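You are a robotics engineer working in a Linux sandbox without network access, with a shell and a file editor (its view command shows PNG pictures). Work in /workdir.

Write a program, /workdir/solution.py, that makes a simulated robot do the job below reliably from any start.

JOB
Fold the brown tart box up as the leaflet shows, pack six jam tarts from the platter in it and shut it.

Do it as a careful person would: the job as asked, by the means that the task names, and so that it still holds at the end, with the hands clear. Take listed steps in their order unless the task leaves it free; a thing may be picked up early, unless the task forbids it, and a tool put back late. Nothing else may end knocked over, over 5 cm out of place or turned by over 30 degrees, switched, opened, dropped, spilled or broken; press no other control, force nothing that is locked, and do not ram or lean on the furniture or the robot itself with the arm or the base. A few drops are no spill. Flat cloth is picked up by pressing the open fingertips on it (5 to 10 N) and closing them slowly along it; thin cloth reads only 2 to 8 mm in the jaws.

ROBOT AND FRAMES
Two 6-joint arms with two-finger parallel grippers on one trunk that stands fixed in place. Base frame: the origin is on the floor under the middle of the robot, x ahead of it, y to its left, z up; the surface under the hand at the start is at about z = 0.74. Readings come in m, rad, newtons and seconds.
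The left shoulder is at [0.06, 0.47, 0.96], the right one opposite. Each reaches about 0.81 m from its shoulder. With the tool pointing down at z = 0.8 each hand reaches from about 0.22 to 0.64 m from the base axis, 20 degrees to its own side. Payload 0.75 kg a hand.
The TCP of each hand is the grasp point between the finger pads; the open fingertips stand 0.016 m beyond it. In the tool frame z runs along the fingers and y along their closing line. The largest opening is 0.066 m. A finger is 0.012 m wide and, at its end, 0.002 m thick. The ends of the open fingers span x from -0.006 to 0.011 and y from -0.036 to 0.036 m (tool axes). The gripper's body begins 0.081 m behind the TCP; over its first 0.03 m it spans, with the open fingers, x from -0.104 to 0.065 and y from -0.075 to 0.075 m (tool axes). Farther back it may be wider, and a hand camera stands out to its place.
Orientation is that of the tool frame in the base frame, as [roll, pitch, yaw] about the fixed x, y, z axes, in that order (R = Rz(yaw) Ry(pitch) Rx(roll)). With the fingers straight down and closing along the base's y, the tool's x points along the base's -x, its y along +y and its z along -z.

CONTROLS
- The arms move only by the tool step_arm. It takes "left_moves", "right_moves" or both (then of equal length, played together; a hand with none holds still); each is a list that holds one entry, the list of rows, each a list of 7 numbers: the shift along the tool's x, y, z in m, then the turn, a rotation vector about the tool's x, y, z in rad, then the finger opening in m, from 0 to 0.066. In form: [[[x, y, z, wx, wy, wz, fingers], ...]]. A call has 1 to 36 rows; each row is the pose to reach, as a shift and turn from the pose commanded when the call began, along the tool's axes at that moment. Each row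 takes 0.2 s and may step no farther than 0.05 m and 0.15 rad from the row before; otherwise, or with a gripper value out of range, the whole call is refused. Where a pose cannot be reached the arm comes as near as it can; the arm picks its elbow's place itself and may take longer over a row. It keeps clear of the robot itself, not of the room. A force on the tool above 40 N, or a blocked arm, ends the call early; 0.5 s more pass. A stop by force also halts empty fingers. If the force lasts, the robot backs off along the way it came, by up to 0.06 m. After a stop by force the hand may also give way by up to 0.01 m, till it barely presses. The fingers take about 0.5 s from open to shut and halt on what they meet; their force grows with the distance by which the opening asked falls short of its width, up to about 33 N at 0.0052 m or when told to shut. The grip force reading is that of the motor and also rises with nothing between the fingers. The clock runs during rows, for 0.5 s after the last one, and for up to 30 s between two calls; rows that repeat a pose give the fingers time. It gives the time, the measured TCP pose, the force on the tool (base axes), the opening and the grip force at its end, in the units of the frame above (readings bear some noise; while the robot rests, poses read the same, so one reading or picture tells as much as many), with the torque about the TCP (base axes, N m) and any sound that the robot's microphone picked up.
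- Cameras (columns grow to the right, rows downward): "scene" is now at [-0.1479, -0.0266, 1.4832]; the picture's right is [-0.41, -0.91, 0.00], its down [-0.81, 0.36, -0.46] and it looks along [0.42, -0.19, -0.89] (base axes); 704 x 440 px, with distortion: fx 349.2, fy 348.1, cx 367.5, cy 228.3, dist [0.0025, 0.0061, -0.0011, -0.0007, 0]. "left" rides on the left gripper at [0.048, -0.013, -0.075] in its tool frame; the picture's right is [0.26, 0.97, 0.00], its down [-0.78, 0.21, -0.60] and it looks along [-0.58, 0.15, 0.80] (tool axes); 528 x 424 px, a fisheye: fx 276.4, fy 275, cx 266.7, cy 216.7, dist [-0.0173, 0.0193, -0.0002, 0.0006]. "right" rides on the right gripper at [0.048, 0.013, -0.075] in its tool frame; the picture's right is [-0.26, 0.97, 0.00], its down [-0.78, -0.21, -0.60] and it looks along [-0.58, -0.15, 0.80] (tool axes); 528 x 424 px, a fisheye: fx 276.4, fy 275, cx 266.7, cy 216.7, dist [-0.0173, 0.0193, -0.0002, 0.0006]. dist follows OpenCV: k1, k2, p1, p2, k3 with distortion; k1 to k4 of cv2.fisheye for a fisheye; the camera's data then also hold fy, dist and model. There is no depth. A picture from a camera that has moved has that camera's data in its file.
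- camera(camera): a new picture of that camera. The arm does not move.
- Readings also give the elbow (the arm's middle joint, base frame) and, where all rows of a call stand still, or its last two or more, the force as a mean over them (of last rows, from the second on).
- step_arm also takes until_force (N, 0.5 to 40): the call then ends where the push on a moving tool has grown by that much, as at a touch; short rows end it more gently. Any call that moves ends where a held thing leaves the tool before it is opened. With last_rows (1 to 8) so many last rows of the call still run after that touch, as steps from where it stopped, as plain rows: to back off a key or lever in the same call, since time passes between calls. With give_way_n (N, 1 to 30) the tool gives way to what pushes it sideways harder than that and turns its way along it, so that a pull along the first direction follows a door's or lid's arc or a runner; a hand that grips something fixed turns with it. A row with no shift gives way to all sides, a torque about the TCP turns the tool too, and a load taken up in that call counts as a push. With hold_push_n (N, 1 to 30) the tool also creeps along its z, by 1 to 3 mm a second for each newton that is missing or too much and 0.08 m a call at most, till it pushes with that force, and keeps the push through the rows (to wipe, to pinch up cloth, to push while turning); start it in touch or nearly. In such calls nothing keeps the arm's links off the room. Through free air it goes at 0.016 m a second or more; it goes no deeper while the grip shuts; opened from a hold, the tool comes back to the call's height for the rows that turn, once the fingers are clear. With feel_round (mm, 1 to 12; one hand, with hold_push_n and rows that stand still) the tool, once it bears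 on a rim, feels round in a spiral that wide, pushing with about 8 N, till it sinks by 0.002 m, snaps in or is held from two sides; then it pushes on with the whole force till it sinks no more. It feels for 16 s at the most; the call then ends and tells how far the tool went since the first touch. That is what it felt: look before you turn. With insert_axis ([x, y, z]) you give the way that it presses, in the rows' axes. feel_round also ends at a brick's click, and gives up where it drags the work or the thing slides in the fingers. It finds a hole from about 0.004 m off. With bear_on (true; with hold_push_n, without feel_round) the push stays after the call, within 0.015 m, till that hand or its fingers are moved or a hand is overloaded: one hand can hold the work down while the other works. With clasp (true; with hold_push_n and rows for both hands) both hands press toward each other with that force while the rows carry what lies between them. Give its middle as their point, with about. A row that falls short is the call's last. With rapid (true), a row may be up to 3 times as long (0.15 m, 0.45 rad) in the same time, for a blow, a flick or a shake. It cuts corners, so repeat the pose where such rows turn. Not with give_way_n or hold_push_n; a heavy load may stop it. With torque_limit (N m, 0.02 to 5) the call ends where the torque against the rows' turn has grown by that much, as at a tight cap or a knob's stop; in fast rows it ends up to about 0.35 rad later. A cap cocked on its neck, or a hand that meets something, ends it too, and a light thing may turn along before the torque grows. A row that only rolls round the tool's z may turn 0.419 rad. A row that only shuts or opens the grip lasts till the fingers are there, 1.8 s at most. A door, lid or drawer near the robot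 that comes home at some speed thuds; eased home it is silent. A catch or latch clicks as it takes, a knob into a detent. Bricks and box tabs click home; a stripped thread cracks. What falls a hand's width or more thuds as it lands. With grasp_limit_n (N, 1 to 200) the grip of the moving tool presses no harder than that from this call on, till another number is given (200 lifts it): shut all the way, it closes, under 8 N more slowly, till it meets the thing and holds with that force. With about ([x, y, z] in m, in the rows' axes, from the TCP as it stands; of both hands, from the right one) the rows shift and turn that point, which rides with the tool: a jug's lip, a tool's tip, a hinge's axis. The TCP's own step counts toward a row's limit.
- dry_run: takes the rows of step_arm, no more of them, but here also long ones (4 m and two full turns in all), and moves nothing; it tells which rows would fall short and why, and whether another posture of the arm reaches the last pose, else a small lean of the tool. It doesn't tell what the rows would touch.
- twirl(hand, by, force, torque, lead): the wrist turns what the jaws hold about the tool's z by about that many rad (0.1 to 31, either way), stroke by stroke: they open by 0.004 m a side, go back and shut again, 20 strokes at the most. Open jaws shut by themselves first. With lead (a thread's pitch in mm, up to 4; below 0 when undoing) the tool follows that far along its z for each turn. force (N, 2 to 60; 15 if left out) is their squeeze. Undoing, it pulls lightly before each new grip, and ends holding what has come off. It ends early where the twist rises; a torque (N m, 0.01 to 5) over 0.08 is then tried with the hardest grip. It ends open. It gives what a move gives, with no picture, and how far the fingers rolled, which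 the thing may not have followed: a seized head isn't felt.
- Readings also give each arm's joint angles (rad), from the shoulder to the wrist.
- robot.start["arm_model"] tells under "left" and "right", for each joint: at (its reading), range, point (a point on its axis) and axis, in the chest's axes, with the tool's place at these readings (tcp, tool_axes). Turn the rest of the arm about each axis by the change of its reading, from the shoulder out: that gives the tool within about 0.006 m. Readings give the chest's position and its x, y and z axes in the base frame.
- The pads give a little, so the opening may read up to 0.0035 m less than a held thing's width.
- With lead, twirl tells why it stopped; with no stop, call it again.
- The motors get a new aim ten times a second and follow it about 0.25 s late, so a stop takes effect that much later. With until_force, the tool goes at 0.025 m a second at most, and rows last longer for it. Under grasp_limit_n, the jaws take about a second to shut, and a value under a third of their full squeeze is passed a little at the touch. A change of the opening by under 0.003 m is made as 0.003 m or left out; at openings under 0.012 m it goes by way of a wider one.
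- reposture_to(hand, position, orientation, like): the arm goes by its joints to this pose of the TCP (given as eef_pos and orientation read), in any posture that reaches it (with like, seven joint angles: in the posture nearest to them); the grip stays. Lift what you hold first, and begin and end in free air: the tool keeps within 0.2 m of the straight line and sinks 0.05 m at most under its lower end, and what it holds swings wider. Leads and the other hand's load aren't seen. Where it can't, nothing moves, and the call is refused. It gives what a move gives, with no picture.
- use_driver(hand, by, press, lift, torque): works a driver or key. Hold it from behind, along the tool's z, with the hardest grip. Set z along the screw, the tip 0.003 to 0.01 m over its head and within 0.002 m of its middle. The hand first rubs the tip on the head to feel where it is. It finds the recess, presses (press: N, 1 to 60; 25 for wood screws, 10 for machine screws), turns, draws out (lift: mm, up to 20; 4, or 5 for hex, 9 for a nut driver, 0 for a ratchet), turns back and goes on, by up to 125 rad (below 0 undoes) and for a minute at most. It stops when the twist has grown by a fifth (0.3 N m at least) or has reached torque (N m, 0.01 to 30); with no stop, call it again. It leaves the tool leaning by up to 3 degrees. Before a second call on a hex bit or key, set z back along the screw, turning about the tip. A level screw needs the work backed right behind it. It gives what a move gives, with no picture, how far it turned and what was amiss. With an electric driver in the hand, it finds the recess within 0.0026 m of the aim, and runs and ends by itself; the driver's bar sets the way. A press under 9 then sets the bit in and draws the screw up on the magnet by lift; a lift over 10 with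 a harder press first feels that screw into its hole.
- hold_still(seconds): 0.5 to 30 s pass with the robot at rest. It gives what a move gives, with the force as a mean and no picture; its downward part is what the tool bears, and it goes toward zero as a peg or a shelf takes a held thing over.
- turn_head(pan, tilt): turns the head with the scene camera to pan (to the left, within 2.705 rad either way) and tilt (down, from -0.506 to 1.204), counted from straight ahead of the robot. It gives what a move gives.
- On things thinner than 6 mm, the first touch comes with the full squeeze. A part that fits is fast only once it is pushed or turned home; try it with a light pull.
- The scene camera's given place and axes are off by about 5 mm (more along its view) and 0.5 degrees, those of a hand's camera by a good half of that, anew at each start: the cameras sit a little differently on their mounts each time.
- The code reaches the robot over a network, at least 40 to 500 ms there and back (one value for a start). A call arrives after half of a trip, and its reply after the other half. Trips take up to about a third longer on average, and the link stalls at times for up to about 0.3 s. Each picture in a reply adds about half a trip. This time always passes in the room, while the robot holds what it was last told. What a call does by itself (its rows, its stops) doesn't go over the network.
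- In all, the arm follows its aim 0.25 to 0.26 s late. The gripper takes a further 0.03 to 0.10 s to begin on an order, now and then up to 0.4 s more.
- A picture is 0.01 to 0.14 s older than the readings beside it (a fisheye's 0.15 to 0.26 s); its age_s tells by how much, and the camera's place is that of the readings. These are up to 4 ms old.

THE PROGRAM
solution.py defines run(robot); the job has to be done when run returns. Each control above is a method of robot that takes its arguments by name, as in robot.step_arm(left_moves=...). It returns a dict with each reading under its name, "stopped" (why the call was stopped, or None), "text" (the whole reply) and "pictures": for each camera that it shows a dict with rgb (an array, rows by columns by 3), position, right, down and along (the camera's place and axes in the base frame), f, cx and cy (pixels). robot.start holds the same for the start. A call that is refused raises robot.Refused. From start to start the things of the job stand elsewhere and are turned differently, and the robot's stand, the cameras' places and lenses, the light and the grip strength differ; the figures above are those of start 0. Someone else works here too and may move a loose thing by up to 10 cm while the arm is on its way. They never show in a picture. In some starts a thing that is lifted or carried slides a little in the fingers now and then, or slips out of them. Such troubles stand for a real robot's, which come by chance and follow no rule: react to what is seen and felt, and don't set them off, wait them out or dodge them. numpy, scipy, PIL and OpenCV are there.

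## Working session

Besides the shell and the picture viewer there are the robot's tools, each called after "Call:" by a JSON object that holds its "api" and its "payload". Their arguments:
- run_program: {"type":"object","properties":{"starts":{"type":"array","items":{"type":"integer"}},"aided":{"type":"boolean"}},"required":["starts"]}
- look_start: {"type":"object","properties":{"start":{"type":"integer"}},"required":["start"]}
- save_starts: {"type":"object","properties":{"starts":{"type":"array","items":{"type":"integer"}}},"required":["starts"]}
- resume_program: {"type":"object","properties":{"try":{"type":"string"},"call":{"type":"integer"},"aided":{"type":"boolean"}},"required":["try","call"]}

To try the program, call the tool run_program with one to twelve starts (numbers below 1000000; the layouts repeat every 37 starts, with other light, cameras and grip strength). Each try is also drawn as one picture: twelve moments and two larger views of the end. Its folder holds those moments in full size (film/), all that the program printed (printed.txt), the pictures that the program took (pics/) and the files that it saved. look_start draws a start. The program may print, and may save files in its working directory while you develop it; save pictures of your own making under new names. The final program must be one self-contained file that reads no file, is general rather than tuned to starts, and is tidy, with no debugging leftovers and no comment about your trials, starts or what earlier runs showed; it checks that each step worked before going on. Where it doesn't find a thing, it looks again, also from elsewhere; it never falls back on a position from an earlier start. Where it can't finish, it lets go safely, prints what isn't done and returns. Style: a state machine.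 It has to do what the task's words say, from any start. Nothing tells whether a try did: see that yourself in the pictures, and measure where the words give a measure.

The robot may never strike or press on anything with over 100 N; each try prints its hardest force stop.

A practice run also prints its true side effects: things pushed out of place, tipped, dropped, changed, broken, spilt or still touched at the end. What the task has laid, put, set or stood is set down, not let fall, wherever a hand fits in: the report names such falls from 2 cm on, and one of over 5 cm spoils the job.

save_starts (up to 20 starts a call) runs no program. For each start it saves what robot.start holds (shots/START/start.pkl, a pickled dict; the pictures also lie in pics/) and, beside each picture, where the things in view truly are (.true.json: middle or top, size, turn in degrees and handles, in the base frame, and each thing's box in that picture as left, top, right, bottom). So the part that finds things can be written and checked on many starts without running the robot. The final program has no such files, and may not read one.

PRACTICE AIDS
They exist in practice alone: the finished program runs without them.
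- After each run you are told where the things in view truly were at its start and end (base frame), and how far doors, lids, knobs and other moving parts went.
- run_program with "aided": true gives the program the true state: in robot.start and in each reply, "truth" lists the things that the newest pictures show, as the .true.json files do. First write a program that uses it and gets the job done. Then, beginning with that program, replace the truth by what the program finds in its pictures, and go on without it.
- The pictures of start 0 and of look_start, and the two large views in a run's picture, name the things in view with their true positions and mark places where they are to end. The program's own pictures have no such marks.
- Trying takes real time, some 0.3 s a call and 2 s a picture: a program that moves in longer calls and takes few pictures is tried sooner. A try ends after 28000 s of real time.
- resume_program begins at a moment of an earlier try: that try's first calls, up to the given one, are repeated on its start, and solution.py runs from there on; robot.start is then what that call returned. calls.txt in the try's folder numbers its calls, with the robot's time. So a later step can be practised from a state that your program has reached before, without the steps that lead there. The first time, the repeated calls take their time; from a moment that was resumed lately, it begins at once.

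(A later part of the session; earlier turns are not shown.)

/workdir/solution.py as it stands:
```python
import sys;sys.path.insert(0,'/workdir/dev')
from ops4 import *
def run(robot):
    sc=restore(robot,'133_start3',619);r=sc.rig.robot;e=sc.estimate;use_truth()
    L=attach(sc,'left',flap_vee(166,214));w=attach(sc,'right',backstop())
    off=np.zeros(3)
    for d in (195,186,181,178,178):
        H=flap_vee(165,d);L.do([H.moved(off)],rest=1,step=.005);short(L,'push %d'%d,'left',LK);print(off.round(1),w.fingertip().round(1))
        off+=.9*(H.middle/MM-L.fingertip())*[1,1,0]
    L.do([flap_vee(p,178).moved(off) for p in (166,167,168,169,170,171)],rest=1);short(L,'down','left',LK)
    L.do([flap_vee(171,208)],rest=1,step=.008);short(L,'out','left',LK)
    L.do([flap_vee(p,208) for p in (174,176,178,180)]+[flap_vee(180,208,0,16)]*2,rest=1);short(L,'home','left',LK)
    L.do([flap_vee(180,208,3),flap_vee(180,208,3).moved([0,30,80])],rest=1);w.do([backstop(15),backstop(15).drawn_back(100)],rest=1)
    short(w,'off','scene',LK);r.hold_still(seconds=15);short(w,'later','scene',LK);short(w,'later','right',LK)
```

```bash
cd /workdir; cat > /tmp/a.py <<'EOF'
import inspect, ops4
for n in "lift_ear raise_side pinch fold_over sweep_ear left_pin squeeze_ear pitch pitch4 curl drag side_hold ear_hold pin".split():
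    try: print(inspect.getsource(getattr(ops4,n)))
    except Exception as e: print(n,e)
EOF
cd dev; python - < /tmp/a.py; grep -n "^def " ops.py ops2.py ops3.py ops4.py | awk -F'[ (]' '{printf "%s %s; ", $1,$2}'
```

```text
def lift_ear(sc,s):
    n='far' if s>0 else 'near'
    pinch(sc,Seam(s*114,-EAR_Y,-EY),51.4,0,8,38,5);guess(sc,n+' back ear',18,6);sc.check_box('right')

def raise_side(sc,s):
    n='far' if s>0 else 'near';e=sc.estimate
    for k in range(3):
        ang=e.angle(n+' side')/DEG
        if ang>29: break
        if ang<8: pinch(sc,Seam(s*SIDE_X,-106,s*EX),41.6,ang,12,38,10)
        else: pinch(sc,Seam(s*SIDE_X,-70,s*EX),43.5,ang,12,40,10)
        guess(sc,n+' side',ang+18,9);guess(sc,n+' back ear',e.angle(n+' back ear')/DEG,5);e.loosen_box(.006,.02);sc.check_box('right');save(sc)
    fold_over(sc,Seam(s*SIDE_X,-98,s*EX),43.5,e.angle(n+' side')/DEG,137)
    guess(sc,n+' side',80,5);guess(sc,n+' back ear',10,7);sc.estimate.loosen_box(.008,.03);sc.check_box('right')

def pinch(sc,seam,length,angle,inset,most,squeeze,gap=1.2,late=5):
    w=Work(sc,'right',pinch_outline(seam,length,inset,most))
    span=inset+length*np.cos(angle*DEG)+1.5*np.sin(angle*DEG);wide=min(66,span+5);lean=(gap-3)/wide/DEG
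    def pinned(lean,width,grip=None,push=PIN,z=3.5): return seam.hold(-inset,z,lean,width,grip=grip,push=push)
    w.approach(pinned(0,wide,push=0,z=70));w.arrive(pinned(lean,wide,push=0,z=7))
    w.do([pinned(lean,wide,push=0,z=4)]+[pinned(lean,wide)]*3+[pinned(lean,span,span-8)]*6,squeeze);note(w,'grip span %.1f'%span)
    held=w.width
    ok=w.do([pinned(a,held-max(a,0)*.08,held-11) for a in steps(lean,24,3.5)],squeeze);note(w,'24',True);held=w.width;lean=24
    if ok:
        ok=w.do([pinned(a,held-(a-24)*.15,held-12) for a in steps(24,most,4)],late,rest=1);note(w,'top',True);held=w.width;lean=most
    if ok:
        inset=-(w.fingertip(-1)-seam.origin)@seam.out
        w.do([pinned(a,held,held-9) for a in steps(most,most-20,6)],late);lean=most-20
    w.do([pinned(lean,held+3,push=PIN/2),pinned(lean,held+6,push=0,z=6),pinned(lean,min(66,held+12),push=0,z=15),pinned(lean,min(66,held+12),push=0,z=65)],late,rest=1)

def fold_over(sc,seam,length,angle,most):
    wide=length*np.cos(angle*DEG)+14
    w=Work(sc,'right',[seam.hold(-3,70,0,wide),seam.hold(-3,5,0,wide),seam.on_flap(115,20,3),seam.on_flap(most,15,3)])
    w.approach(seam.hold(-3,70,0,wide));w.arrive(seam.hold(-3,5.5,0,wide))
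    edge=length*np.cos(angle*DEG);depth=length*np.sin(angle*DEG)-4;r=length-depth-4
    w.do([seam.hold(-3+1.5*t,5.5+(r-5.5)*t*t,0,wide+(3-wide)*t,grip=max(0,wide+(-3-wide)*t)) for t in np.linspace(0,1,9)[1:]],rest=2);note(w,'clamp r %.1f'%r,True)
    r=w.fingertip()[2]-1.5-7
    w.do([seam.on_flap(a,r,3,grip=0) for a in steps(90,most-6,5)],rest=1);note(w,'most-6',True)
    w.do([seam.on_flap(a,r,3,grip=0) for a in steps(most-6,most,2)],rest=1);note(w,'most',True)
    w.do([seam.on_flap(a,r+5,3,grip=0) for a in steps(most,82,6.5)]+[seam.on_flap(82,r+5,22)]*3+[seam.on_flap(82,75,22)],rest=1)

def sweep_ear(sc,sx,sy):
    n=('far' if sx>0 else 'near')+(' front ear' if sy>0 else ' back ear')
    H=[corner_hold(sx,sy,*s) for s in SWEEP]
    w=Work(sc,'right',[corner_hold(sx,sy,*SWEEP[0],z=80)]+H[::3])
    w.approach(corner_hold(sx,sy,*SWEEP[0],z=80,push=0));w.arrive(corner_hold(sx,sy,*SWEEP[0],z=8,push=0));note(w,'in',True)
    w.do([corner_hold(sx,sy,*SWEEP[0],z=4,push=0),H[0]]+H[:7]);note(w,'mid',True)
    w.do(H[7:],rest=2);note(w,'end',True)
    last=((27,30),5)
    w.do([corner_hold(sx,sy,*s) for s in (((33,-10),9),((31,4),7),((29,18),6),last)]+[corner_hold(sx,sy,*last,push=PIN/2),corner_hold(sx,sy,*last,z=6,push=0),corner_hold(sx,sy,*last,z=80,push=0)],rest=1)
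    guess(sc,n,68,8);sc.estimate.loosen_box(.005,.02);sc.check_box('right')

def left_pin(sc,x=10,y=130,z=3.5,ways=(1,-1),least=15,reach=.56):
    f=sc.frame;v=(shoulder('left')-f[0])@f[1]-np.array([x,y,0])*MM
    az=np.degrees(np.arctan2(-v[0],v[1]));lean=max(least,np.degrees(np.arcsin((np.hypot(*v[:2])-reach)/.216)))
    H=lambda zz,p=0: lean_pin(x,y,zz,az,lean,p,10)
    print('pin az %.0f lean %.0f'%(az,lean))
    L=Work(sc,'left',[H(z).drawn_back(80),H(z)],ways)
    L.approach(H(z).drawn_back(80),look=False);L.do([H(z).drawn_back(14),H(z+2)]+[H(z,PIN)]*3,rest=1);note(L,'pin')
    return L,H

def squeeze_ear(sc,s,most=165):
    n='far' if s>0 else 'near';e=sc.estimate
    def entry():
        A=now(sc);return vee(s,A[n+' back ear'],6).moved((s*(43.5*np.cos(A[n+' side']*DEG)+7),-8,0)),A[n+' back ear']
    first,a0=entry()
    w=Work(sc,'right',[first.drawn_back(55),first,vee(s,a0),vee(s,120),vee(s,most)])
    w.approach(first.drawn_back(55));first,a0=entry();w.arrive(first);note(w,'in',True)
    w.do([first.moved((-s*10,0,0))]+[vee(s,a,-2) for a in steps(a0,115,5)],rest=1);note(w,'115',True)
    w.do([vee(s,a,np.interp(a,(140,most),(-2,0))) for a in steps(115,most,5)],rest=2);note(w,'most',True)
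    w.do([vee(s,a) for a in steps(most,85,8)]+[first,first.drawn_back(55)],rest=1)
    guess(sc,n+' back ear',88,5);guess(sc,n+' side',now(sc)[n+' side'],4);sc.check_box('right')

def pitch(sc,s,end,most,push=16,lean=-15):
    y=end*76;piv=(0,FRONT_Y if end>0 else BACK_Y,1.5)
    shut=side_hold(sc,s,y,end*lean,3,grip=0);op=side_hold(sc,s,y,end*lean,24)
    def at(a): return shut.swung(piv,-end*a*DEG*EX).pushing(push*min(1,a/15))
    w=Work(sc,'right',[op.drawn_back(70),op,at(most/2),at(most)])
    w.approach(op.drawn_back(70));w.do([op]+[shut]*4,rest=1);note(w,'grip',True)
    w.do([at(a) for a in steps(0,most/2,5)],rest=1);note(w,'half','scene')
    w.do([at(a) for a in steps(most/2,most,5)],rest=1);note(w,'most','scene')
    w.do([at(a) for a in steps(most,0,6)]+[op]*3+[op.drawn_back(70)],rest=2)
    guess(sc,'front' if end>0 else 'back',25,10);sc.estimate.loosen_box(.008,.03);sc.check_box('right')

def pitch4(sc,s,most,lean):
    op=ear_hold(sc,s,1,lean,24);shut0=ear_hold(sc,s,1,lean,3,grip=0);shut=ear_hold(sc,s,1,lean,3,side=80,grip=0)
    def at(a): return shut.swung((0,BACK_Y,1.5),a*DEG*EX).moved(np.interp(a,(0,15,65,80),(0,2,2,0))*EZ).pushing(np.interp(a,(68,82),(0,16)))
    w=Work(sc,'right',[op.drawn_back(70),op,at(most/2),at(most)])
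    w.approach(op.drawn_back(70));w.do([op]+[shut0]*4,rest=1);note(w,'grip',True)
    w.do([at(a) for a in steps(0,most/3,5)],rest=1);note(w,'third','scene')
    w.do([at(a) for a in steps(most/3,most*2/3,5)],rest=1);note(w,'2/3','scene')
    w.do([at(a) for a in steps(most*2/3,most,5)],rest=1);note(w,'most','scene')
    w.do([at(a) for a in steps(most,0,6)],rest=1);note(w,'down','scene')
    w.do([op]*3+[op.drawn_back(70)],rest=2)
    guess(sc,'back',42,10);guess(sc,'lid',0,6);sc.estimate.loosen_box(.008,.03);sc.check_box('right')

def curl(sc,x=-15,out=20,most=143,low=3,hand='right'):
    f=sc.estimate.angle('front')/DEG;seam=Seam(x,FRONT_Y,EY);length=41.3
    c=seam.point(0,1.5)+49.8*seam.toward(f)
    tip=c+4*seam.toward(f)+3.5*seam.toward(f+90);rel=f+out
    wide=(length-4)*np.cos(rel*DEG)+5*np.sin(rel*DEG)+9
    def grip(angle,crease,r,width,**o): return Hold(crease+r*seam.toward(angle),-seam.toward(angle),seam.toward(angle-90),width,**o)
    first=Hold(tip,-seam.toward(90-out),seam.toward(-out),wide,finger=-1)
    r=length-(length-4)*np.sin(rel*DEG)-2
    down=seam.point(49.8,low-1.5)
    w=Work(sc,hand,[first.drawn_back(50),first,grip(90,c,r,3),grip(most,down,r,3)])
    w.approach(first.drawn_back(50));w.arrive(first);note(w,'start r %.1f'%r,True)
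    end=c+r*seam.toward(90-out)
    w.do([Hold(tip+(end-1.5*seam.toward(-out)-tip)*t*t,-seam.toward(90-out),seam.toward(-out),wide+(3-wide)*t,finger=-1,grip=max(0,wide+(-3-wide)*t)) for t in np.linspace(0,1,8)[1:]],rest=2);note(w,'clamp',True)
    w.do([grip(90-out+(10+out)*t,c+(down-c)*t,r,3,grip=0,push=12*t) for t in np.linspace(0,1,7)[1:]],rest=1);note(w,'100',True)
    w.do([grip(a,down,r,3,grip=0,push=12) for a in steps(100,most,5)],rest=1);note(w,'most',True)
    up=seam.point(46,14)
    w.do([grip(most+(105-most)*t,down+(up-down)*t*t,r,3,grip=0) for t in np.linspace(0,1,7)[1:]]+[grip(105,up,r,22)]*3+[grip(105,up,80,22)],rest=1)
    guess(sc,'front',15,5);guess(sc,'top',15,12);guess(sc,'inner',70,12);sc.estimate.loosen_box(.008,.03);sc.check_box(hand)

def drag(sc,xy,yaw):
    e=sc.estimate;f=sc.frame;shift=np.r_[(np.array(xy)-e.origin[:2]),0]@f[1]/MM;turn=wrap(yaw-e.yaw)
    n=int(max(np.linalg.norm(shift)/15,abs(turn)/.06))+1
    H=[pin_hold(0).swung((0,0,0),turn*t*EZ).moved(shift*t) for t in np.linspace(0,1,n+1)]
    w=Work(sc,'right',[H[0].moved(80*EZ),H[0],H[-1]])
    w.approach(H[0].moved(80*EZ).pushing(0),look=False)
    w.do([H[0].moved(8*EZ).pushing(0),H[0].moved(1*EZ).pushing(0),H[0]]+[h.pushing(np.r_[unit(shift)[:2]*7,-21]) for h in H+H[-1:]]+[H[-1].pushing(PIN/2),H[-1].moved(5*EZ).pushing(0),H[-1].moved(110*EZ).pushing(0)],rest=2)
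    e.put_box(xy,yaw,.008,.03);sc.check_box('right')

def side_hold(sc,s,y,lean,width,r=17,**o):
    a=sc.estimate.angle(('far' if s>0 else 'near')+' side');up=np.cos(a)*s*EX+np.sin(a)*EZ
    return Hold(np.array([s*SIDE_X,y,1.5])+r*up,-(np.cos(lean*DEG)*up+np.sin(lean*DEG)*EY),cross(up,EY),width,**o)

def ear_hold(sc,s,end,lean,width,side=None,r=30,height=18,**o):
    n='far' if s>0 else 'near';ear=n+(' front ear' if end>0 else ' back ear');e=sc.estimate
    A={n+' side':e.angle(n+' side')/DEG if side is None else side,ear:e.angle(ear)/DEG}
    return on_panel(ear,A,np.array([s*(SIDE_X+height),end*(EAR_Y+r),0]),np.array([-s*np.cos(lean*DEG),-end*np.sin(lean*DEG),0]),EZ,width,**o)

pin module 'ops4' has no attribute 'pin'
ops.py:2:def pinch_outline; ops.py:5:def pinch; ops.py:19:def lift_ear; ops.py:22:def fold_over; ops.py:32:def raise_side; ops.py:43:def corner_hold; ops.py:47:def sweep_ear; ops.py:58:def pin_hold; ops.py:60:def drag; ops.py:68:def side_hold; ops.py:71:def pitch; ops.py:82:def roll_hold; ops.py:86:def table; ops.py:93:def pin_floor; ops.py:98:def unpin; ops.py:99:def roll_front; ops.py:115:def press_over; ops.py:127:def chain_hold; ops.py:134:def blend; ops.py:139:def roll2; ops.py:156:def curl; ops.py:175:def d2; ops.py:176:def straddle; ops.py:181:def lift_hold; ops.py:184:def tuck_hold; ops.py:189:def roll3; ops.py:208:def notch_hold; ops.py:212:def roll4; ops.py:229:def flatten; ops.py:241:def stick_hold; ops.py:246:def roll5; ops.py:263:def wall_hold; ops.py:265:def hold_side; ops.py:271:def let_side_go; ops.py:273:def raise_hold; ops.py:275:def roll6; ops.py:295:def roof_hold; ops.py:299:def roll7; ops.py:319:def compass_hold; ops.py:321:def mix; ops.py:322:def C; ops.py:323:def top_hold; ops2.py:3:def front_hold; ops2.py:5:def tip_up; ops2.py:15:def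 on_panel; ops2.py:18:def wing_hold; ops2.py:22:def sweep2; ops2.py:30:def tip2; ops2.py:40:def pitch2; ops2.py:52:def pitch3; ops2.py:63:def ear_hold; ops2.py:67:def pitch4; ops2.py:78:def press_hold; ops2.py:81:def twist_wing; ops2.py:100:def now; ops2.py:101:def between; ops2.py:104:def vee_hold; ops2.py:112:def squeeze_ear; ops2.py:122:def fold_held; ops2.py:139:def twist; ops2.py:142:def press_over2; ops2.py:155:def lean_pin; ops2.py:158:def left_pin; ops2.py:163:def left_unpin; ops2.py:164:def tip_pin; ops2.py:167:def left_pin; ops2.py:172:def vee; ops2.py:173:def squeeze_ear; ops2.py:184:def left_pin; ops2.py:189:def crease_top; ops2.py:205:def left_pin; ops2.py:213:def things3; ops2.py:216:def crease_top; ops2.py:235:def front_raise; ops2.py:247:def front_raise; ops2.py:261:def front_raise; ops2.py:276:def roof_point; ops2.py:278:def ab_hold; ops2.py:285:def raise_only; ops2.py:295:def raise_only; ops2.py:306:def hold_side; ops2.py:312:def raise_only; ops2.py:324:def wall_at; ops2.py:327:def hold_far; ops2.py:334:def ab2; ops2.py:341:def tipB; ops2.py:342:def tuck; ops3.py:3:def ab3; ops3.py:6:def tuck2; ops3.py:12:def ridge; ops3.py:15:def clamp; ops3.py:19:def vp; ops3.py:20:def short; ops3.py:23:def left_side; ops3.py:28:def left_go; ops3.py:29:def hem; ops3.py:43:def short; ops3.py:47:def skewed; ops3.py:49:def hem_at; ops3.py:58:def hem; ops3.py:66:def lid_frame; ops3.py:69:def lid_push; ops3.py:73:def wing_grip; ops3.py:76:def stop_hold; ops3.py:78:def lid_push; ops3.py:83:def left_side; ops3.py:88:def horn; ops3.py:92:def brace; ops3.py:95:def left_brace; ops3.py:99:def unbrace; ops3.py:100:def lid_vee; ops3.py:106:def brace; ops3.py:109:def left_brace; ops4.py:8:def tart_hold; ops4.py:11:def carry; ops4.py:15:def plan_carry; ops4.py:25:def move_tart; ops4.py:34:def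 slot; ops4.py:35:def flap_vee; ops4.py:39:def backstop; ops4.py:41:def P; 
```

```bash
cd /workdir; cat dev/ops3.py dev/ops4.py
```

```text
from ops2 import *
KAB=[(15,1,57,37,10,66,0,-66,2),(19,3,75,33,16,66,2,-66,6),(32,5,84,26,26,66,3.5,-66,13),(60,6,87,16,34,66,4,-65,18),(61,6,87,16,36,42,4,-62,18),(90,6,88,16,34,42,5,-62,18),(90,9,105,17,28,41,7,-62,20)]
def ab3(f,t2,t3,out,side,w,force,bx,tw,rho=25):
    h=ab2(f,t2,t3,out,side,w,force,bx,tw,rho);h.push=np.array([0,-.14*force,-force]);return h
KTW=[(90,9,107,17,26,41,7,-62,20),(90,9,107,18,24,62,7,-62,15),(90,9,107,22,18,66,7,-62,-30),(90,9,107,26,14,66,7,-62,-90),(90,9,110,27,14,34,7,-62,-90)]
def tuck2(t2,t3,out,gap,force,rho=27,x=-62,side=14,grip=None):
    P,n=roof_point(90,t2,t3,rho)
    closing=-rot(-out*DEG*EX)@EY
    along=-(np.cos(side*DEG)*(rot(-out*DEG*EX)@EZ)-np.sin(side*DEG)*EX)
    return Hold((x,FRONT_Y+P[0],P[1]+1.5),along,closing,(1.5+gap-P[0])/np.cos(out*DEG),finger=1,grip=grip,push=np.array([0,0,-force],float))
KTU=[(9,110,27,4,7,27,-62,14),(15,130,22,1,8,27,-62,15),(30,135,13,0,8,27,-62,18),(57,123,5,1,6,27,-62,21)]
def ridge(z,p=0,x=48,u=-4.5,lean=-2,side=6,twist=122,w=12):
    along=-unit(np.array([np.tan(side*DEG),-np.tan(lean*DEG),1]))
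    return Hold((x,FRONT_Y+u,z),along,rot_z(twist*DEG)@EY,w,push=p)
def clamp(z,w,out=4,side=21,x=-46,grip=None,force=0):
    closing=-rot(-out*DEG*EX)@EY
    along=-(np.cos(side*DEG)*(rot(-out*DEG*EX)@EZ)-np.sin(side*DEG)*EX)
    return Hold((x,FRONT_Y+1.5,z),along,closing,w,finger=-1,grip=grip,push=np.array([0,0,-force],float))
def vp(v,k=.35): return np.array([0,-k*v,-v],float)
def short(w,tag,cam,keys=('front wall','wall top','inner wall','right side')):
    r=w.rig.robot;r.camera(camera=cam);T=r.truth;b=T['brown tart box']
    print(r.n,tag,w.fingertip().round(1),'w %.1f'%w.width,'sq',w.arm.squeeze,'F',(w.frame[1].T@w.arm.force).round(0),[T[k]['now'] if k in r.fresh else '-' for k in keys],b['centre'][:2],b['yaw']-180,b['tilt'])
def left_side(sc,y=62,lean=26,push=30,squeeze=15):
    op=wall_at(-1,90,y,lean,26,r=20);H=lambda p: wall_at(-1,90,y,lean,3,r=20,grip=0,push=p)
    L=Work(sc,'left',[op.drawn_back(70),op])
    L.approach(op.drawn_back(70),look=False);L.arrive(op);L.do([H(0)]*5,squeeze);L.do([H(push)]*2,squeeze,rest=1);note(L,'held')
    return L,H,op
def left_go(L,H,op): L.do([H(12),H(0)]+[op]*3+[op.drawn_back(70)],rest=1)
def hem(sc,seam,length,angle,most,high,keys,rho=25,inset=40,marks=(125,140,152)):
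    P=np.array([-inset,3.])
    def at(a,push=PIN,z=3.5,extra=0):
        tip=rho*d2(a)+1.5*d2(a-90)+[0,1.5]-P
        lean=np.degrees(np.arctan2(tip[1],tip[0]));lean=min(lean,np.interp(a,(70,120),(4,36)))
        E=length*d2(a)+1.5*d2(a-90)+[0,1.5]-P
        wd=E@d2(lean) if a<90+lean else tip@d2(lean)
        return seam.hold(-inset,z,lean,min(66,wd+extra),push=push)
    w=Work(sc,'right',[at(angle,0,high,9),at(angle,extra=9),at(120),at(most)])
    w.approach(at(angle,0,high,9),look=False);w.do([at(angle,0,8,9)],rest=1,step=.012);short(w,'in','right',keys)
    w.do([at(angle,0,4,9)]+[at(angle,extra=9)]*2);last=angle
    for m in (*marks,most):
        w.do([at(a) for a in steps(last,m,4)],rest=2);short(w,'%d'%m,'right',keys);last=m
    w.do([at(a) for a in steps(most,85,7)]+[at(85,PIN/2,extra=9),at(85,0,6,9),at(85,0,high,9)],rest=1);short(w,'free','right',keys)
def short(w,tag,cam,keys=('front wall','wall top','inner wall','right side')):
    r=w.rig.robot;r.camera(camera=cam);T=r.truth;b=T['brown tart box']
    print(r.n,tag,w.fingertip().round(1),'w %.1f'%w.width,'sq',w.arm.squeeze,'F',(w.frame[1].T@w.arm.force).round(0),[T[k]['now'] if k in r.fresh else '-' for k in keys],(b['centre'][:2],b['yaw']-180,b['tilt']) if 'brown tart box' in r.fresh else '')
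LK=('back wall','lid','left lid wing','right lid wing','lid flap')
def skewed(h,a):
    return h.swung(h.middle/MM,a*DEG*h.axes[:,1])
def hem_at(seam,length,skew,rho=25,inset=40):
    P=np.array([-inset,3.])
    def at(a,push=PIN,z=3.5,extra=0):
        tip=rho*d2(a)+1.5*d2(a-90)+[0,1.5]-P
        lean=np.degrees(np.arctan2(tip[1],tip[0]));lean=min(lean,np.interp(a,(70,120),(4,36)))
        E=length*d2(a)+1.5*d2(a-90)+[0,1.5]-P
        wd=E@d2(lean) if a<90+lean else tip@d2(lean)
        return skewed(seam.hold(-inset,z+5*abs(np.sin(skew*DEG)),lean,min(66,wd+extra),push=push),skew)
    return at
def hem(sc,seam,length,angle,most,high,keys,skew=0,marks=(125,140,152)):
    at=hem_at(seam,length,skew)
    w=Work(sc,'right',[at(angle,0,high,9),at(angle,extra=9),at(120),at(most)])
    w.approach(at(angle,0,high,9),look=False);w.do([at(angle,0,8,9)],rest=1,step=.012);short(w,'in','right',keys)
    w.do([at(angle,0,4,9)]+[at(angle,extra=9)]*2);last=angle
    for m in (*marks,most):
        w.do([at(a) for a in steps(last,m,4)],rest=2);short(w,'%d'%m,'right',keys);last=m
    w.do([at(a) for a in steps(most,85,7)]+[at(85,PIN/2,extra=9),at(85,0,6,9),at(85,0,high,9)],rest=1);short(w,'free','right',keys)
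def lid_frame(psi,back=90):
    b=min(psi,back);h=np.array([0,BACK_Y,1.5])+43.4*np.array([0,-np.cos(b*DEG),np.sin(b*DEG)])
    return h,np.array([0,-np.cos(psi*DEG),np.sin(psi*DEG)]),np.array([0,-np.sin(psi*DEG),-np.cos(psi*DEG)])
def lid_push(psi,d=165,gap=0,push=0,x=0,w=24,back=90,side=0):
    h,u,n=lid_frame(psi,back);al=np.interp(psi,(40,180),(42,85))*DEG
    along=unit(np.array([np.tan(side*DEG),np.cos(al),-np.sin(al)]));ax=tool_axes(along,EX)
    return Hold(h+d*u+x*EX+(1.5+gap+5*abs(ax[:,0]@n))*n,along,EX,w,push=push)
def wing_grip(s,A,lean,width=3,grip=0,y=-290,r=20):
    n=('far' if s>0 else 'near')+' wing'
    return on_panel(n,A,np.array([s*(WING_X+r),y,0]),np.array([-s*np.cos(lean*DEG),np.sin(lean*DEG),0]),EZ,width,grip=grip)
def stop_hold(gap=0,x=0,z=22,out=40,push=0):
    return Hold((x,FRONT_Y+1.5+gap+5*np.cos(out*DEG),z),-unit(np.array([-.2,np.tan(out*DEG),1])),EX,24,push=push)
def lid_push(psi,d=168,gap=0,push=0,x=0,w=24,back=90,side=-10):
    h,u,n=lid_frame(psi,back);al=np.interp(psi,(20,180),(38,85))
    along=unit(np.array([np.tan(side*DEG),np.cos(al*DEG),-np.sin(al*DEG)]));ax=tool_axes(along,EX)
    lag=(193.5-d)*np.tan(np.clip(al+22-psi,0,50)*DEG)
    return Hold(h+d*u+x*EX+(1.5+gap+lag+5*abs(ax[:,0]@n))*n,along,EX,w,push=push)
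def left_side(sc,y=58,lean=26,push=30,squeeze=15,ways=(1,-1)):
    op=wall_at(-1,90,y,lean,26,r=20);H=lambda p: wall_at(-1,90,y,lean,3,r=20,grip=0,push=p)
    L=Work(sc,'left',[op.drawn_back(70),op],ways)
    L.approach(op.drawn_back(70),look=False);L.arrive(op);L.do([H(0)]*5,squeeze);assert L.width>1;L.do([H(push)]*2,squeeze,rest=1);note(L,'held %d'%L.turned)
    return L,H,op
def horn(gap=0,depth=8,out=35,w=30,x=-20,side=8):
    closing=rot(-out*DEG*EX)@EY
    along=-(np.cos(side*DEG)*(rot(-out*DEG*EX)@EZ)-np.sin(side*DEG)*EX)
    return Hold((x,93.4-gap-depth*np.tan((out-4)*DEG),46-depth),along,closing,w,finger=-1)
def brace(z=0,p=0,x=0,lean=26,y=100.5,w=64):
    along=-np.array([0,np.sin(lean*DEG),np.cos(lean*DEG)])
    return Hold((x,y-5.15*np.cos(lean*DEG),46+z+5.15*np.sin(lean*DEG)),along,EX,w,push=p)
def left_brace(sc,p=34):
    L=Work(sc,'left',[brace().drawn_back(70),brace()],(1,))
    L.approach(brace().drawn_back(70),look=False);L.arrive(brace(7));L.do([brace(2),brace(0,p/2),brace(0,p),brace(0,p)],rest=1);note(L,'brace');print(L.fingertip(1).round(1))
    return L
def unbrace(L): L.do([brace(0,14),brace(3),brace(8),brace(8).drawn_back(90)],rest=1)
def lid_vee(psi,d=168,x=45,lean=0,gap=0,push=0,w=66):
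    h,u,n=lid_frame(psi);al=np.interp(psi,(20,70,125,180),(38,42,48,85))
    a=np.array([0,np.cos(al*DEG),-np.sin(al*DEG)])
    along=np.cos(lean*DEG)*a-np.sin(lean*DEG)*EX;ax=tool_axes(along,EX)
    lag=(193.5-d)*np.tan(np.clip(al+22-psi,0,50)*DEG)
    return Hold(h+d*u+x*EX+(1.5+gap+lag+5*abs(ax[:,0]@n))*n,along,EX,w,finger=-1,push=push)
def brace(z=0,p=0,x=-20,lean=26,y=100.5,w=64):
    along=-np.array([0,np.sin(lean*DEG),np.cos(lean*DEG)])
    return Hold((x,y-5.15*np.cos(lean*DEG),46+z+5.15*np.sin(lean*DEG)),along,EX,w,push=p)
def left_brace(sc,p=34):
    L=Work(sc,'left',[brace().drawn_back(70),brace()],(-1,))
    L.approach(brace().drawn_back(70),look=False);L.arrive(brace(7));L.do([brace(2),brace(0,p/2),brace(0,p),brace(0,p)],rest=1);note(L,'brace');print(L.fingertip(1).round(1))
    return L
from ops3 import *
BASE=table_frame((0,0),0)
class Disc:
    def __init__(s,centre,r=.025,h=.0105): s.centre,s.r,s.h=np.asarray(centre,float),r,h
    def distance(s,p):
        d=p-s.centre;b=np.stack([np.hypot(d[...,0],d[...,1])-s.r,abs(d[...,2])-s.h],-1)
        return np.linalg.norm(np.maximum(b,0),axis=-1)+np.minimum(b.max(-1),0)
def tart_hold(spot,heading,lean,width,grip=None):
    out=rot_z(heading)@EX;along=-(np.cos(lean*DEG)*EZ+np.sin(lean*DEG)*out)
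    return Hold(np.asarray(spot,float)+12.5*EZ+7*along,along,cross(EZ,out),width,grip=grip)
def carry(a,b,ha,hb,lean):
    A,B=np.r_[a[:2],56],np.r_[b[:2],56]
    T=lambda s,h,w,g=None: tart_hold(s,h,lean,w,g)
    return [T(a+[0,0,70],ha,66),T(a,ha,66),T(a,ha,50,0),T(A,ha,50,0),T(B,hb,50,0),T(b+[0,0,1],hb,50,0),T(b+[0,0,1],hb,60),T(b+[0,0,70],hb,60)]
def plan_carry(sc,hand,a,b,discs):
    blocks=sc.obstacles[:1]+box_blocks(sc.estimate.poses())[1:]+discs
    to=lambda p: np.arctan2(*(shoulder(hand)[:2]-p[:2]*MM)[::-1])
    best=None;yaw=sc.estimate.yaw+SIDE[hand]*np.pi/2
    for lean in (0,12,22,30,36):
        for ha in (to(a),yaw):
          for hb in (yaw,to(b),(yaw+to(b))/2):
            H=carry(a,b,ha,hb,lean);s=best_posture(hand,H,BASE,blocks,sc.other_arm(hand),least=.004)
            if s and (best is None or s[0]>best[0][0]): best=(s,H,lean)
        if best: return best
def move_tart(sc,hand,a,b,discs,squeeze=4):
    p=plan_carry(sc,hand,a,b,discs)
    if p is None: print('no way',hand,a,b);return False
    (_,turned,q),H,lean=p;w=attach(sc,hand,H[0]);w.frame,w.turned,w.posture=BASE,turned,q
    w.approach(H[0],look=False);w.rig.settle(hand);pic=w.rig.picture(hand);record(sc,pic)
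    w.do([H[1].moved([0,0,25]),H[1]],rest=1);w.do([H[2]]*6,squeeze,rest=1);t='lean %d w %.1f sq %.1f'%(lean,w.width,w.arm.squeeze)
    ok=w.do(H[3:5],squeeze,rest=1,step=.035);t+=' | %s w %.1f'%(ok,w.width);pic=w.rig.picture(hand);record(sc,pic)
    w.do([H[5].moved([0,0,12]),H[5]],squeeze,rest=1);w.do([H[6]]*3+[H[7]],rest=1)
    print(w.rig.robot.n,'%.0fs'%w.rig.reply['clock'],hand,t);return True
def slot(sc,x,y): o,R=sc.frame;return np.r_[(o+R@np.array([x,y,0])*MM)[:2]/MM,3]
def flap_vee(psi,d,gap=0,push=0,x=-35,lean=20,side=12,w=44):
    h,u,n=lid_frame(psi);closing=rot(-lean*DEG*EX)@EY
    along=-(np.cos(side*DEG)*(rot(-lean*DEG*EX)@EZ)-np.sin(side*DEG)*EX)
    return Hold(h+(d-w*closing@u)*u+(1.5+gap+5*np.sin(side*DEG))*n+x*EX,along,closing,w,finger=-1,push=push)
def backstop(gap=0,x=-30,z=32,lean=25):
    return Hold((x,BACK_Y-1.5-gap-5.15*np.cos(lean*DEG),z),[0,np.sin(lean*DEG),-np.cos(lean*DEG)],EX,60)
def P(psi,gap=0): return lid_push(psi,np.interp(psi,(110,150),(168,130)),gap,x=np.interp(psi,(90,150),(0,40)))
```

```bash
cd /workdir; cat > /tmp/a.py <<'EOF'
import inspect, ops4
for n in "pinch_outline corner_hold pin_hold lean_pin left_unpin vee vee_hold between now on_panel fold_held d2 roof_point ab_hold ab2 wall_at hold_far let_side_go mix blend table".split():
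    try: print(inspect.getsource(getattr(ops4,n)).rstrip())
    except Exception as e: print(n,e)
print(ops4.SWEEP)
EOF
cd dev; python - < /tmp/a.py; cd ..; for r in 049 050 090 091 101 107; do echo "== $r"; cat runs/${r}_*/solution.py | grep -v "^import\|^from\|^sys"; done
```

```text
def pinch_outline(seam,length,inset,most):
    width=min(66,length+inset+5)
    return [seam.hold(-inset,z,lean,width) for z,lean in ((70,0),(3.5,-3),(3.5,most/2),(3.5,most))]
def corner_hold(sx,sy,tip,lean,z=3.5,push=PIN,pin=(30,-30)):
    reach=np.array([-sx*(tip[0]-pin[0]),sy*(tip[1]-pin[1]),0.])
    return Seam(sx*(SIDE_X-pin[0]),sy*(EAR_Y+pin[1]),unit(reach)).hold(0,z,lean,min(66,np.linalg.norm(reach)),push=push)
def pin_hold(y=-25,lean=0,z=3.5,push=PIN,x=0,width=60):
    return Hold((x,y,z),rot(lean*DEG*EX)@-EZ,EX,width,push=push)
def lean_pin(x,y,z,az,lean,push=0,width=30):
    d=np.array([-np.sin(az*DEG),np.cos(az*DEG),0])
    return Hold((x,y,z),-(np.cos(lean*DEG)*EZ+np.sin(lean*DEG)*d),cross(d,EZ),width,push=push)
def left_unpin(L,H,z=3.5): L.do([H(z,PIN/2),H(z+5),H(z).drawn_back(90)],rest=1)
def vee(s,a,extra=0): return vee_hold(None,s,88,a,extra)
def vee_hold(sc,s,side,angle,extra=0,r=34,d=34,height=26):
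    n='far' if s>0 else 'near'
    P=panel_poses(HALF_CARD*EZ,np.eye(3),{n+' side':side*DEG,n+' back ear':angle*DEG})
    def at(name,y): return P[name][1]/MM+P[name][0]@[s*(SIDE_X+height),y,-1.5]
    a,b=at(n+' side',-EAR_Y+d),at(n+' back ear',-EAR_Y-r)
    up=P[n+' side'][0]@[s,0,0];apex=at(n+' side',-EAR_Y);c=unit(b-a)
    across=cross(up,c);across*=np.sign(across@(apex-a))
    return Hold((a+b)/2+10*across,-up,c,min(66,np.linalg.norm(b-a)+extra))
def between(A,B,size=6):
    n=max(1,int(np.ceil(sum(abs(B[k]-A[k]) for k in B)/size)))
    return [{**A,**{k:A[k]+(B[k]-A[k])*i/n for k in B}} for i in range(1,n+1)]
def now(sc): return {k:sc.estimate.angle(k)/DEG for k in FOLDS}
def on_panel(name,angles,point,along,closing,width,**o):
    r,t=panel_poses(HALF_CARD*EZ,np.eye(3),{k:v*DEG for k,v in angles.items()})[name]
    return Hold(t/MM+r@point,r@along,r@closing,width,**o)
def fold_held(sc,panel,point,along,keys,show=True):
    def G(A,width=3,grip=0): return on_panel(panel,A,np.array(point,float),np.array(along,float),EZ,width,grip=grip)
    def plan(A):
        out=[]
        for k in keys: out.append(between(A,k));A=out[-1][-1]
        return out
    A=now(sc);op=G(A,28,28)
    w=Work(sc,'right',[op.drawn_back(50),op]+[G(B) for leg in plan(A) for B in leg[::-4][::-1]])
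    w.approach(op.drawn_back(50));A=now(sc);op=G(A,28,28)
    w.arrive(op);note(w,'open',True)
    w.do([G(A)]*4,rest=1);note(w,'grip',True)
    for leg,k in zip(plan(A),keys):
        w.do([G(B) for B in leg],rest=1);note(w,str(k),True)
    B=leg[-1];op=G(B,28,28)
    w.do([op]*3+[op.drawn_back(50)],rest=2)
    for k in set().union(*keys): guess(sc,k,B[k],7)
    sc.estimate.loosen_box(.004,.015);sc.check_box('right')
def d2(a): return np.array([np.cos(a*DEG),np.sin(a*DEG)])
def roof_point(f,t2,t3,rho):
    tot=f+t2+t3;return 43*d2(f)+6.8*d2(f+t2)+rho*d2(tot)+1.5*d2(tot-90),d2(tot-90)
def ab_hold(f,t2,t3,out,side,gap,force,rho=22,lead=0,w=60,tw=10):
    P,n=roof_point(f,t2,t3,rho)
    along=-unit(np.array([-np.tan(side*DEG),np.tan(out*DEG),1]));closing=rot_z(tw*DEG)@EX
    ax=tool_axes(along,closing);N=np.array([0,*n])
    tip=np.array([-98-gap+w*ax[0,1],FRONT_Y+P[0],P[1]+1.5])+(lead+5*abs(ax[:,0]@N))*N
    d=d2(min(f+t2+t3+90,262))
    return Hold(tip,along,closing,w,finger=1,push=np.array([0,*d])*force)
def ab2(f,t2,t3,out,side,w,force,bx,tw,rho=23,lead=0):
    P,n=roof_point(f,t2,t3,rho)
    along=-unit(np.array([-np.tan(side*DEG),np.tan(out*DEG),1]));closing=rot_z(tw*DEG)@EX
    ax=tool_axes(along,closing);N=np.array([0,*n])
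    tip=np.array([bx,FRONT_Y+P[0],P[1]+1.5])+(lead+5*abs(ax[:,0]@N))*N
    d=d2(min(f+t2+t3+78,262))
    return Hold(tip,along,closing,w,finger=1,push=np.array([0,*d])*force+np.interp(w,(42,55),(1.2,0))*EX)
def wall_at(s,angle,y,lean,width,r=13,**o):
    up=np.cos(angle*DEG)*s*EX+np.sin(angle*DEG)*EZ
    return Hold(np.array([s*SIDE_X,y,1.5])+r*up,-(np.cos(lean*DEG)*up+np.sin(lean*DEG)*EY),cross(up,EY),width,**o)
def hold_far(sc,y=-35,lean=-18,push=36):
    a=now(sc)['far side']+4
    H=lambda ang,p=push: wall_at(1,ang,y,lean,3,grip=0,push=p)
    op=wall_at(1,a,y,lean,26)
    r=Work(sc,'right',[op.drawn_back(70),op,H(91)])
    r.approach(op.drawn_back(70),look=False);r.arrive(op);r.do([H(a,0)]*4+[H(a)]*2,rest=2);note(r,'held')
    return r,H,op,a
def let_side_go(r,up,op):
    r.do([up]+[op]*3+[op.drawn_back(70)],rest=1)
def mix(a,b,n): return [np.array(a,float)+(np.array(b,float)-np.array(a,float))*t for t in np.linspace(0,1,n+1)[1:]]
def blend(rows,size=9):
    rows=np.array(rows,float);out=[rows[0]]
    for a,b in zip(rows,rows[1:]):
        n=int(np.ceil(abs((b-a)[:3].sum())/size));out+=[a+(b-a)*k/n for k in range(1,n+1)]
    return out
def table(rows,size=12):
    rows=np.array(rows,float);out=[rows[0]]
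    for a,b in zip(rows,rows[1:]):
        n=int(np.ceil(np.hypot(*(b-a)[:2])/size));out+=[a+(b-a)*k/n for k in range(1,n+1)]
    return out
[((-24, 7), 4), ((-17, 16), 4), ((-9, 23), 4), ((0, 27), 4), ((9, 27), 4), ((17, 23), 5), ((24, 16), 5), ((29, 8), 6), ((32, 0), 7), ((34, -7), 8), ((35, -13), 9), ((35, -18), 10), ((34, -22), 11)]
== 049
def run(robot):
    sc=restore(robot,'048_start3',11)
    for s in (1,-1):
        lift_ear(sc,s);save(sc);raise_side(sc,s);save(sc)
== 050
def run(robot):
    sc=restore(robot,'049_start3',84)
    raise_side(sc,-1);save(sc)
    for sx,sy in ((-1,-1),(-1,1),(1,1),(1,-1)):
        sweep_ear(sc,sx,sy);save(sc)
== 090
def run(robot):
    sc=restore(robot,'089_start3',168);r=sc.rig.robot;e=sc.estimate
    things3(sc);sc.travel('right',inverse('right',np.array([.45,-.33,.93]),DOWN));L,H=left_pin(sc,0,125)
    for s in (1,-1): squeeze_ear(sc,s)
    L.do([H(3.5,PIN/2),H(8),H(3.5).drawn_back(90)],rest=1);sc.travel('left',HOME['left'],OPEN);save(sc)
    pitch(sc,-1,1,62,lean=-6);save(sc)
    pitch4(sc,-1,92,12);save(sc)
    crease_top(sc);save(sc)
== 091
def run(robot):
    sc=restore(robot,'090_start3',196);r=sc.rig.robot;e=sc.estimate
    drag(sc,(.44,-.28),0*DEG)
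    pitch(sc,-1,1,62,lean=-6);save(sc)
    drag(sc,(.405,-.185),-3*DEG);save(sc)
    pitch4(sc,-1,92,12);save(sc)
    crease_top(sc);save(sc)
== 101
def run(robot):
    sc=restore(robot,'092_start3',229);r=sc.rig.robot;e=sc.estimate
    drag(sc,(.42,-.28),-3*DEG);curl(sc,x=-30,most=118);save(sc)
    drag(sc,(.402,-.186),-3*DEG);save(sc)
    held,w=front_raise(sc)
    o=(3,40,58,42,3,1);a,b,c=(6,32,48,42,2,2),(10,20,40,42,0,5),(7,12,30,36,0,7)
    w.do([C(o)]*3+[C(k) for k in mix(o,a,3)],rest=1);note(w,'touch',True)
    w.do([C(k) for k in mix(a,b,4)],rest=1);note(w,'roof',True);save(sc)
    w.do([C(k) for k in ([[16,18,40,42,0,8]]*2+[[8,18,40,42,0,8]]*2)*2],rest=1);note(w,'wiggle',True);save(sc)
    w.do([C(k) for k in mix([10,18,40,42,0,8],c,5)],rest=1);note(w,'down',True);save(sc)
    d,f,g=(1.5,11,28,24,0,5),(1.5,11,14,16,0,5),(1.5,11,4,9.8,0,5)
    w.do([C(k) for k in mix(c,d,4)],rest=1);note(w,'24',True)
    w.do([C(k) for k in mix(d,f,3)],rest=1);note(w,'16',True)
    w.do([C(k) for k in mix(f,g,3)]+[C(g,1)]*3,rest=1);note(w,'shut',True);note(w,'scene','scene');save(sc)
== 107
def run(robot):
    sc=restore(robot,'101_start3',251);r=sc.rig.robot;e=sc.estimate;use_truth()
    guess(sc,'top',1,1);guess(sc,'inner',57,2);sc.check_box('right')
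    R,H,op,a0=hold_far(sc)
    K=[(15,1,57,37,10,66,0,-66,2),(19,3,75,33,16,66,2,-66,6),(32,5,84,26,26,66,3.5,-66,13),(60,6,87,16,34,66,4,-65,18),(61,6,87,16,36,42,4,-62,18),(90,6,88,16,34,42,5,-62,18),(90,12,102,17,31,41,7,-62,20),(90,25,108,17,26,40,8,-62,20)]
    first=ab2(*K[0],lead=12)
    w=Work(sc,'left',[first.drawn_back(55),first]+[ab2(*k) for k in K])
    w.approach(first.drawn_back(55));w.arrive(first);note(w,'start');save(sc)
    for i,(a,b) in enumerate(zip(K,K[1:])):
        if i==3: R.do([H(t) for t in steps(a0,91,5)],rest=1)
        w.do([ab2(*k) for k in [a]+mix(a,b,4)],rest=1);note(w,'%s B %s want %s'%(b[:3],w.fingertip(1).round(0),tipB(ab2(*b))),True);save(sc)
    note(w,'scene','scene');save(sc)
```

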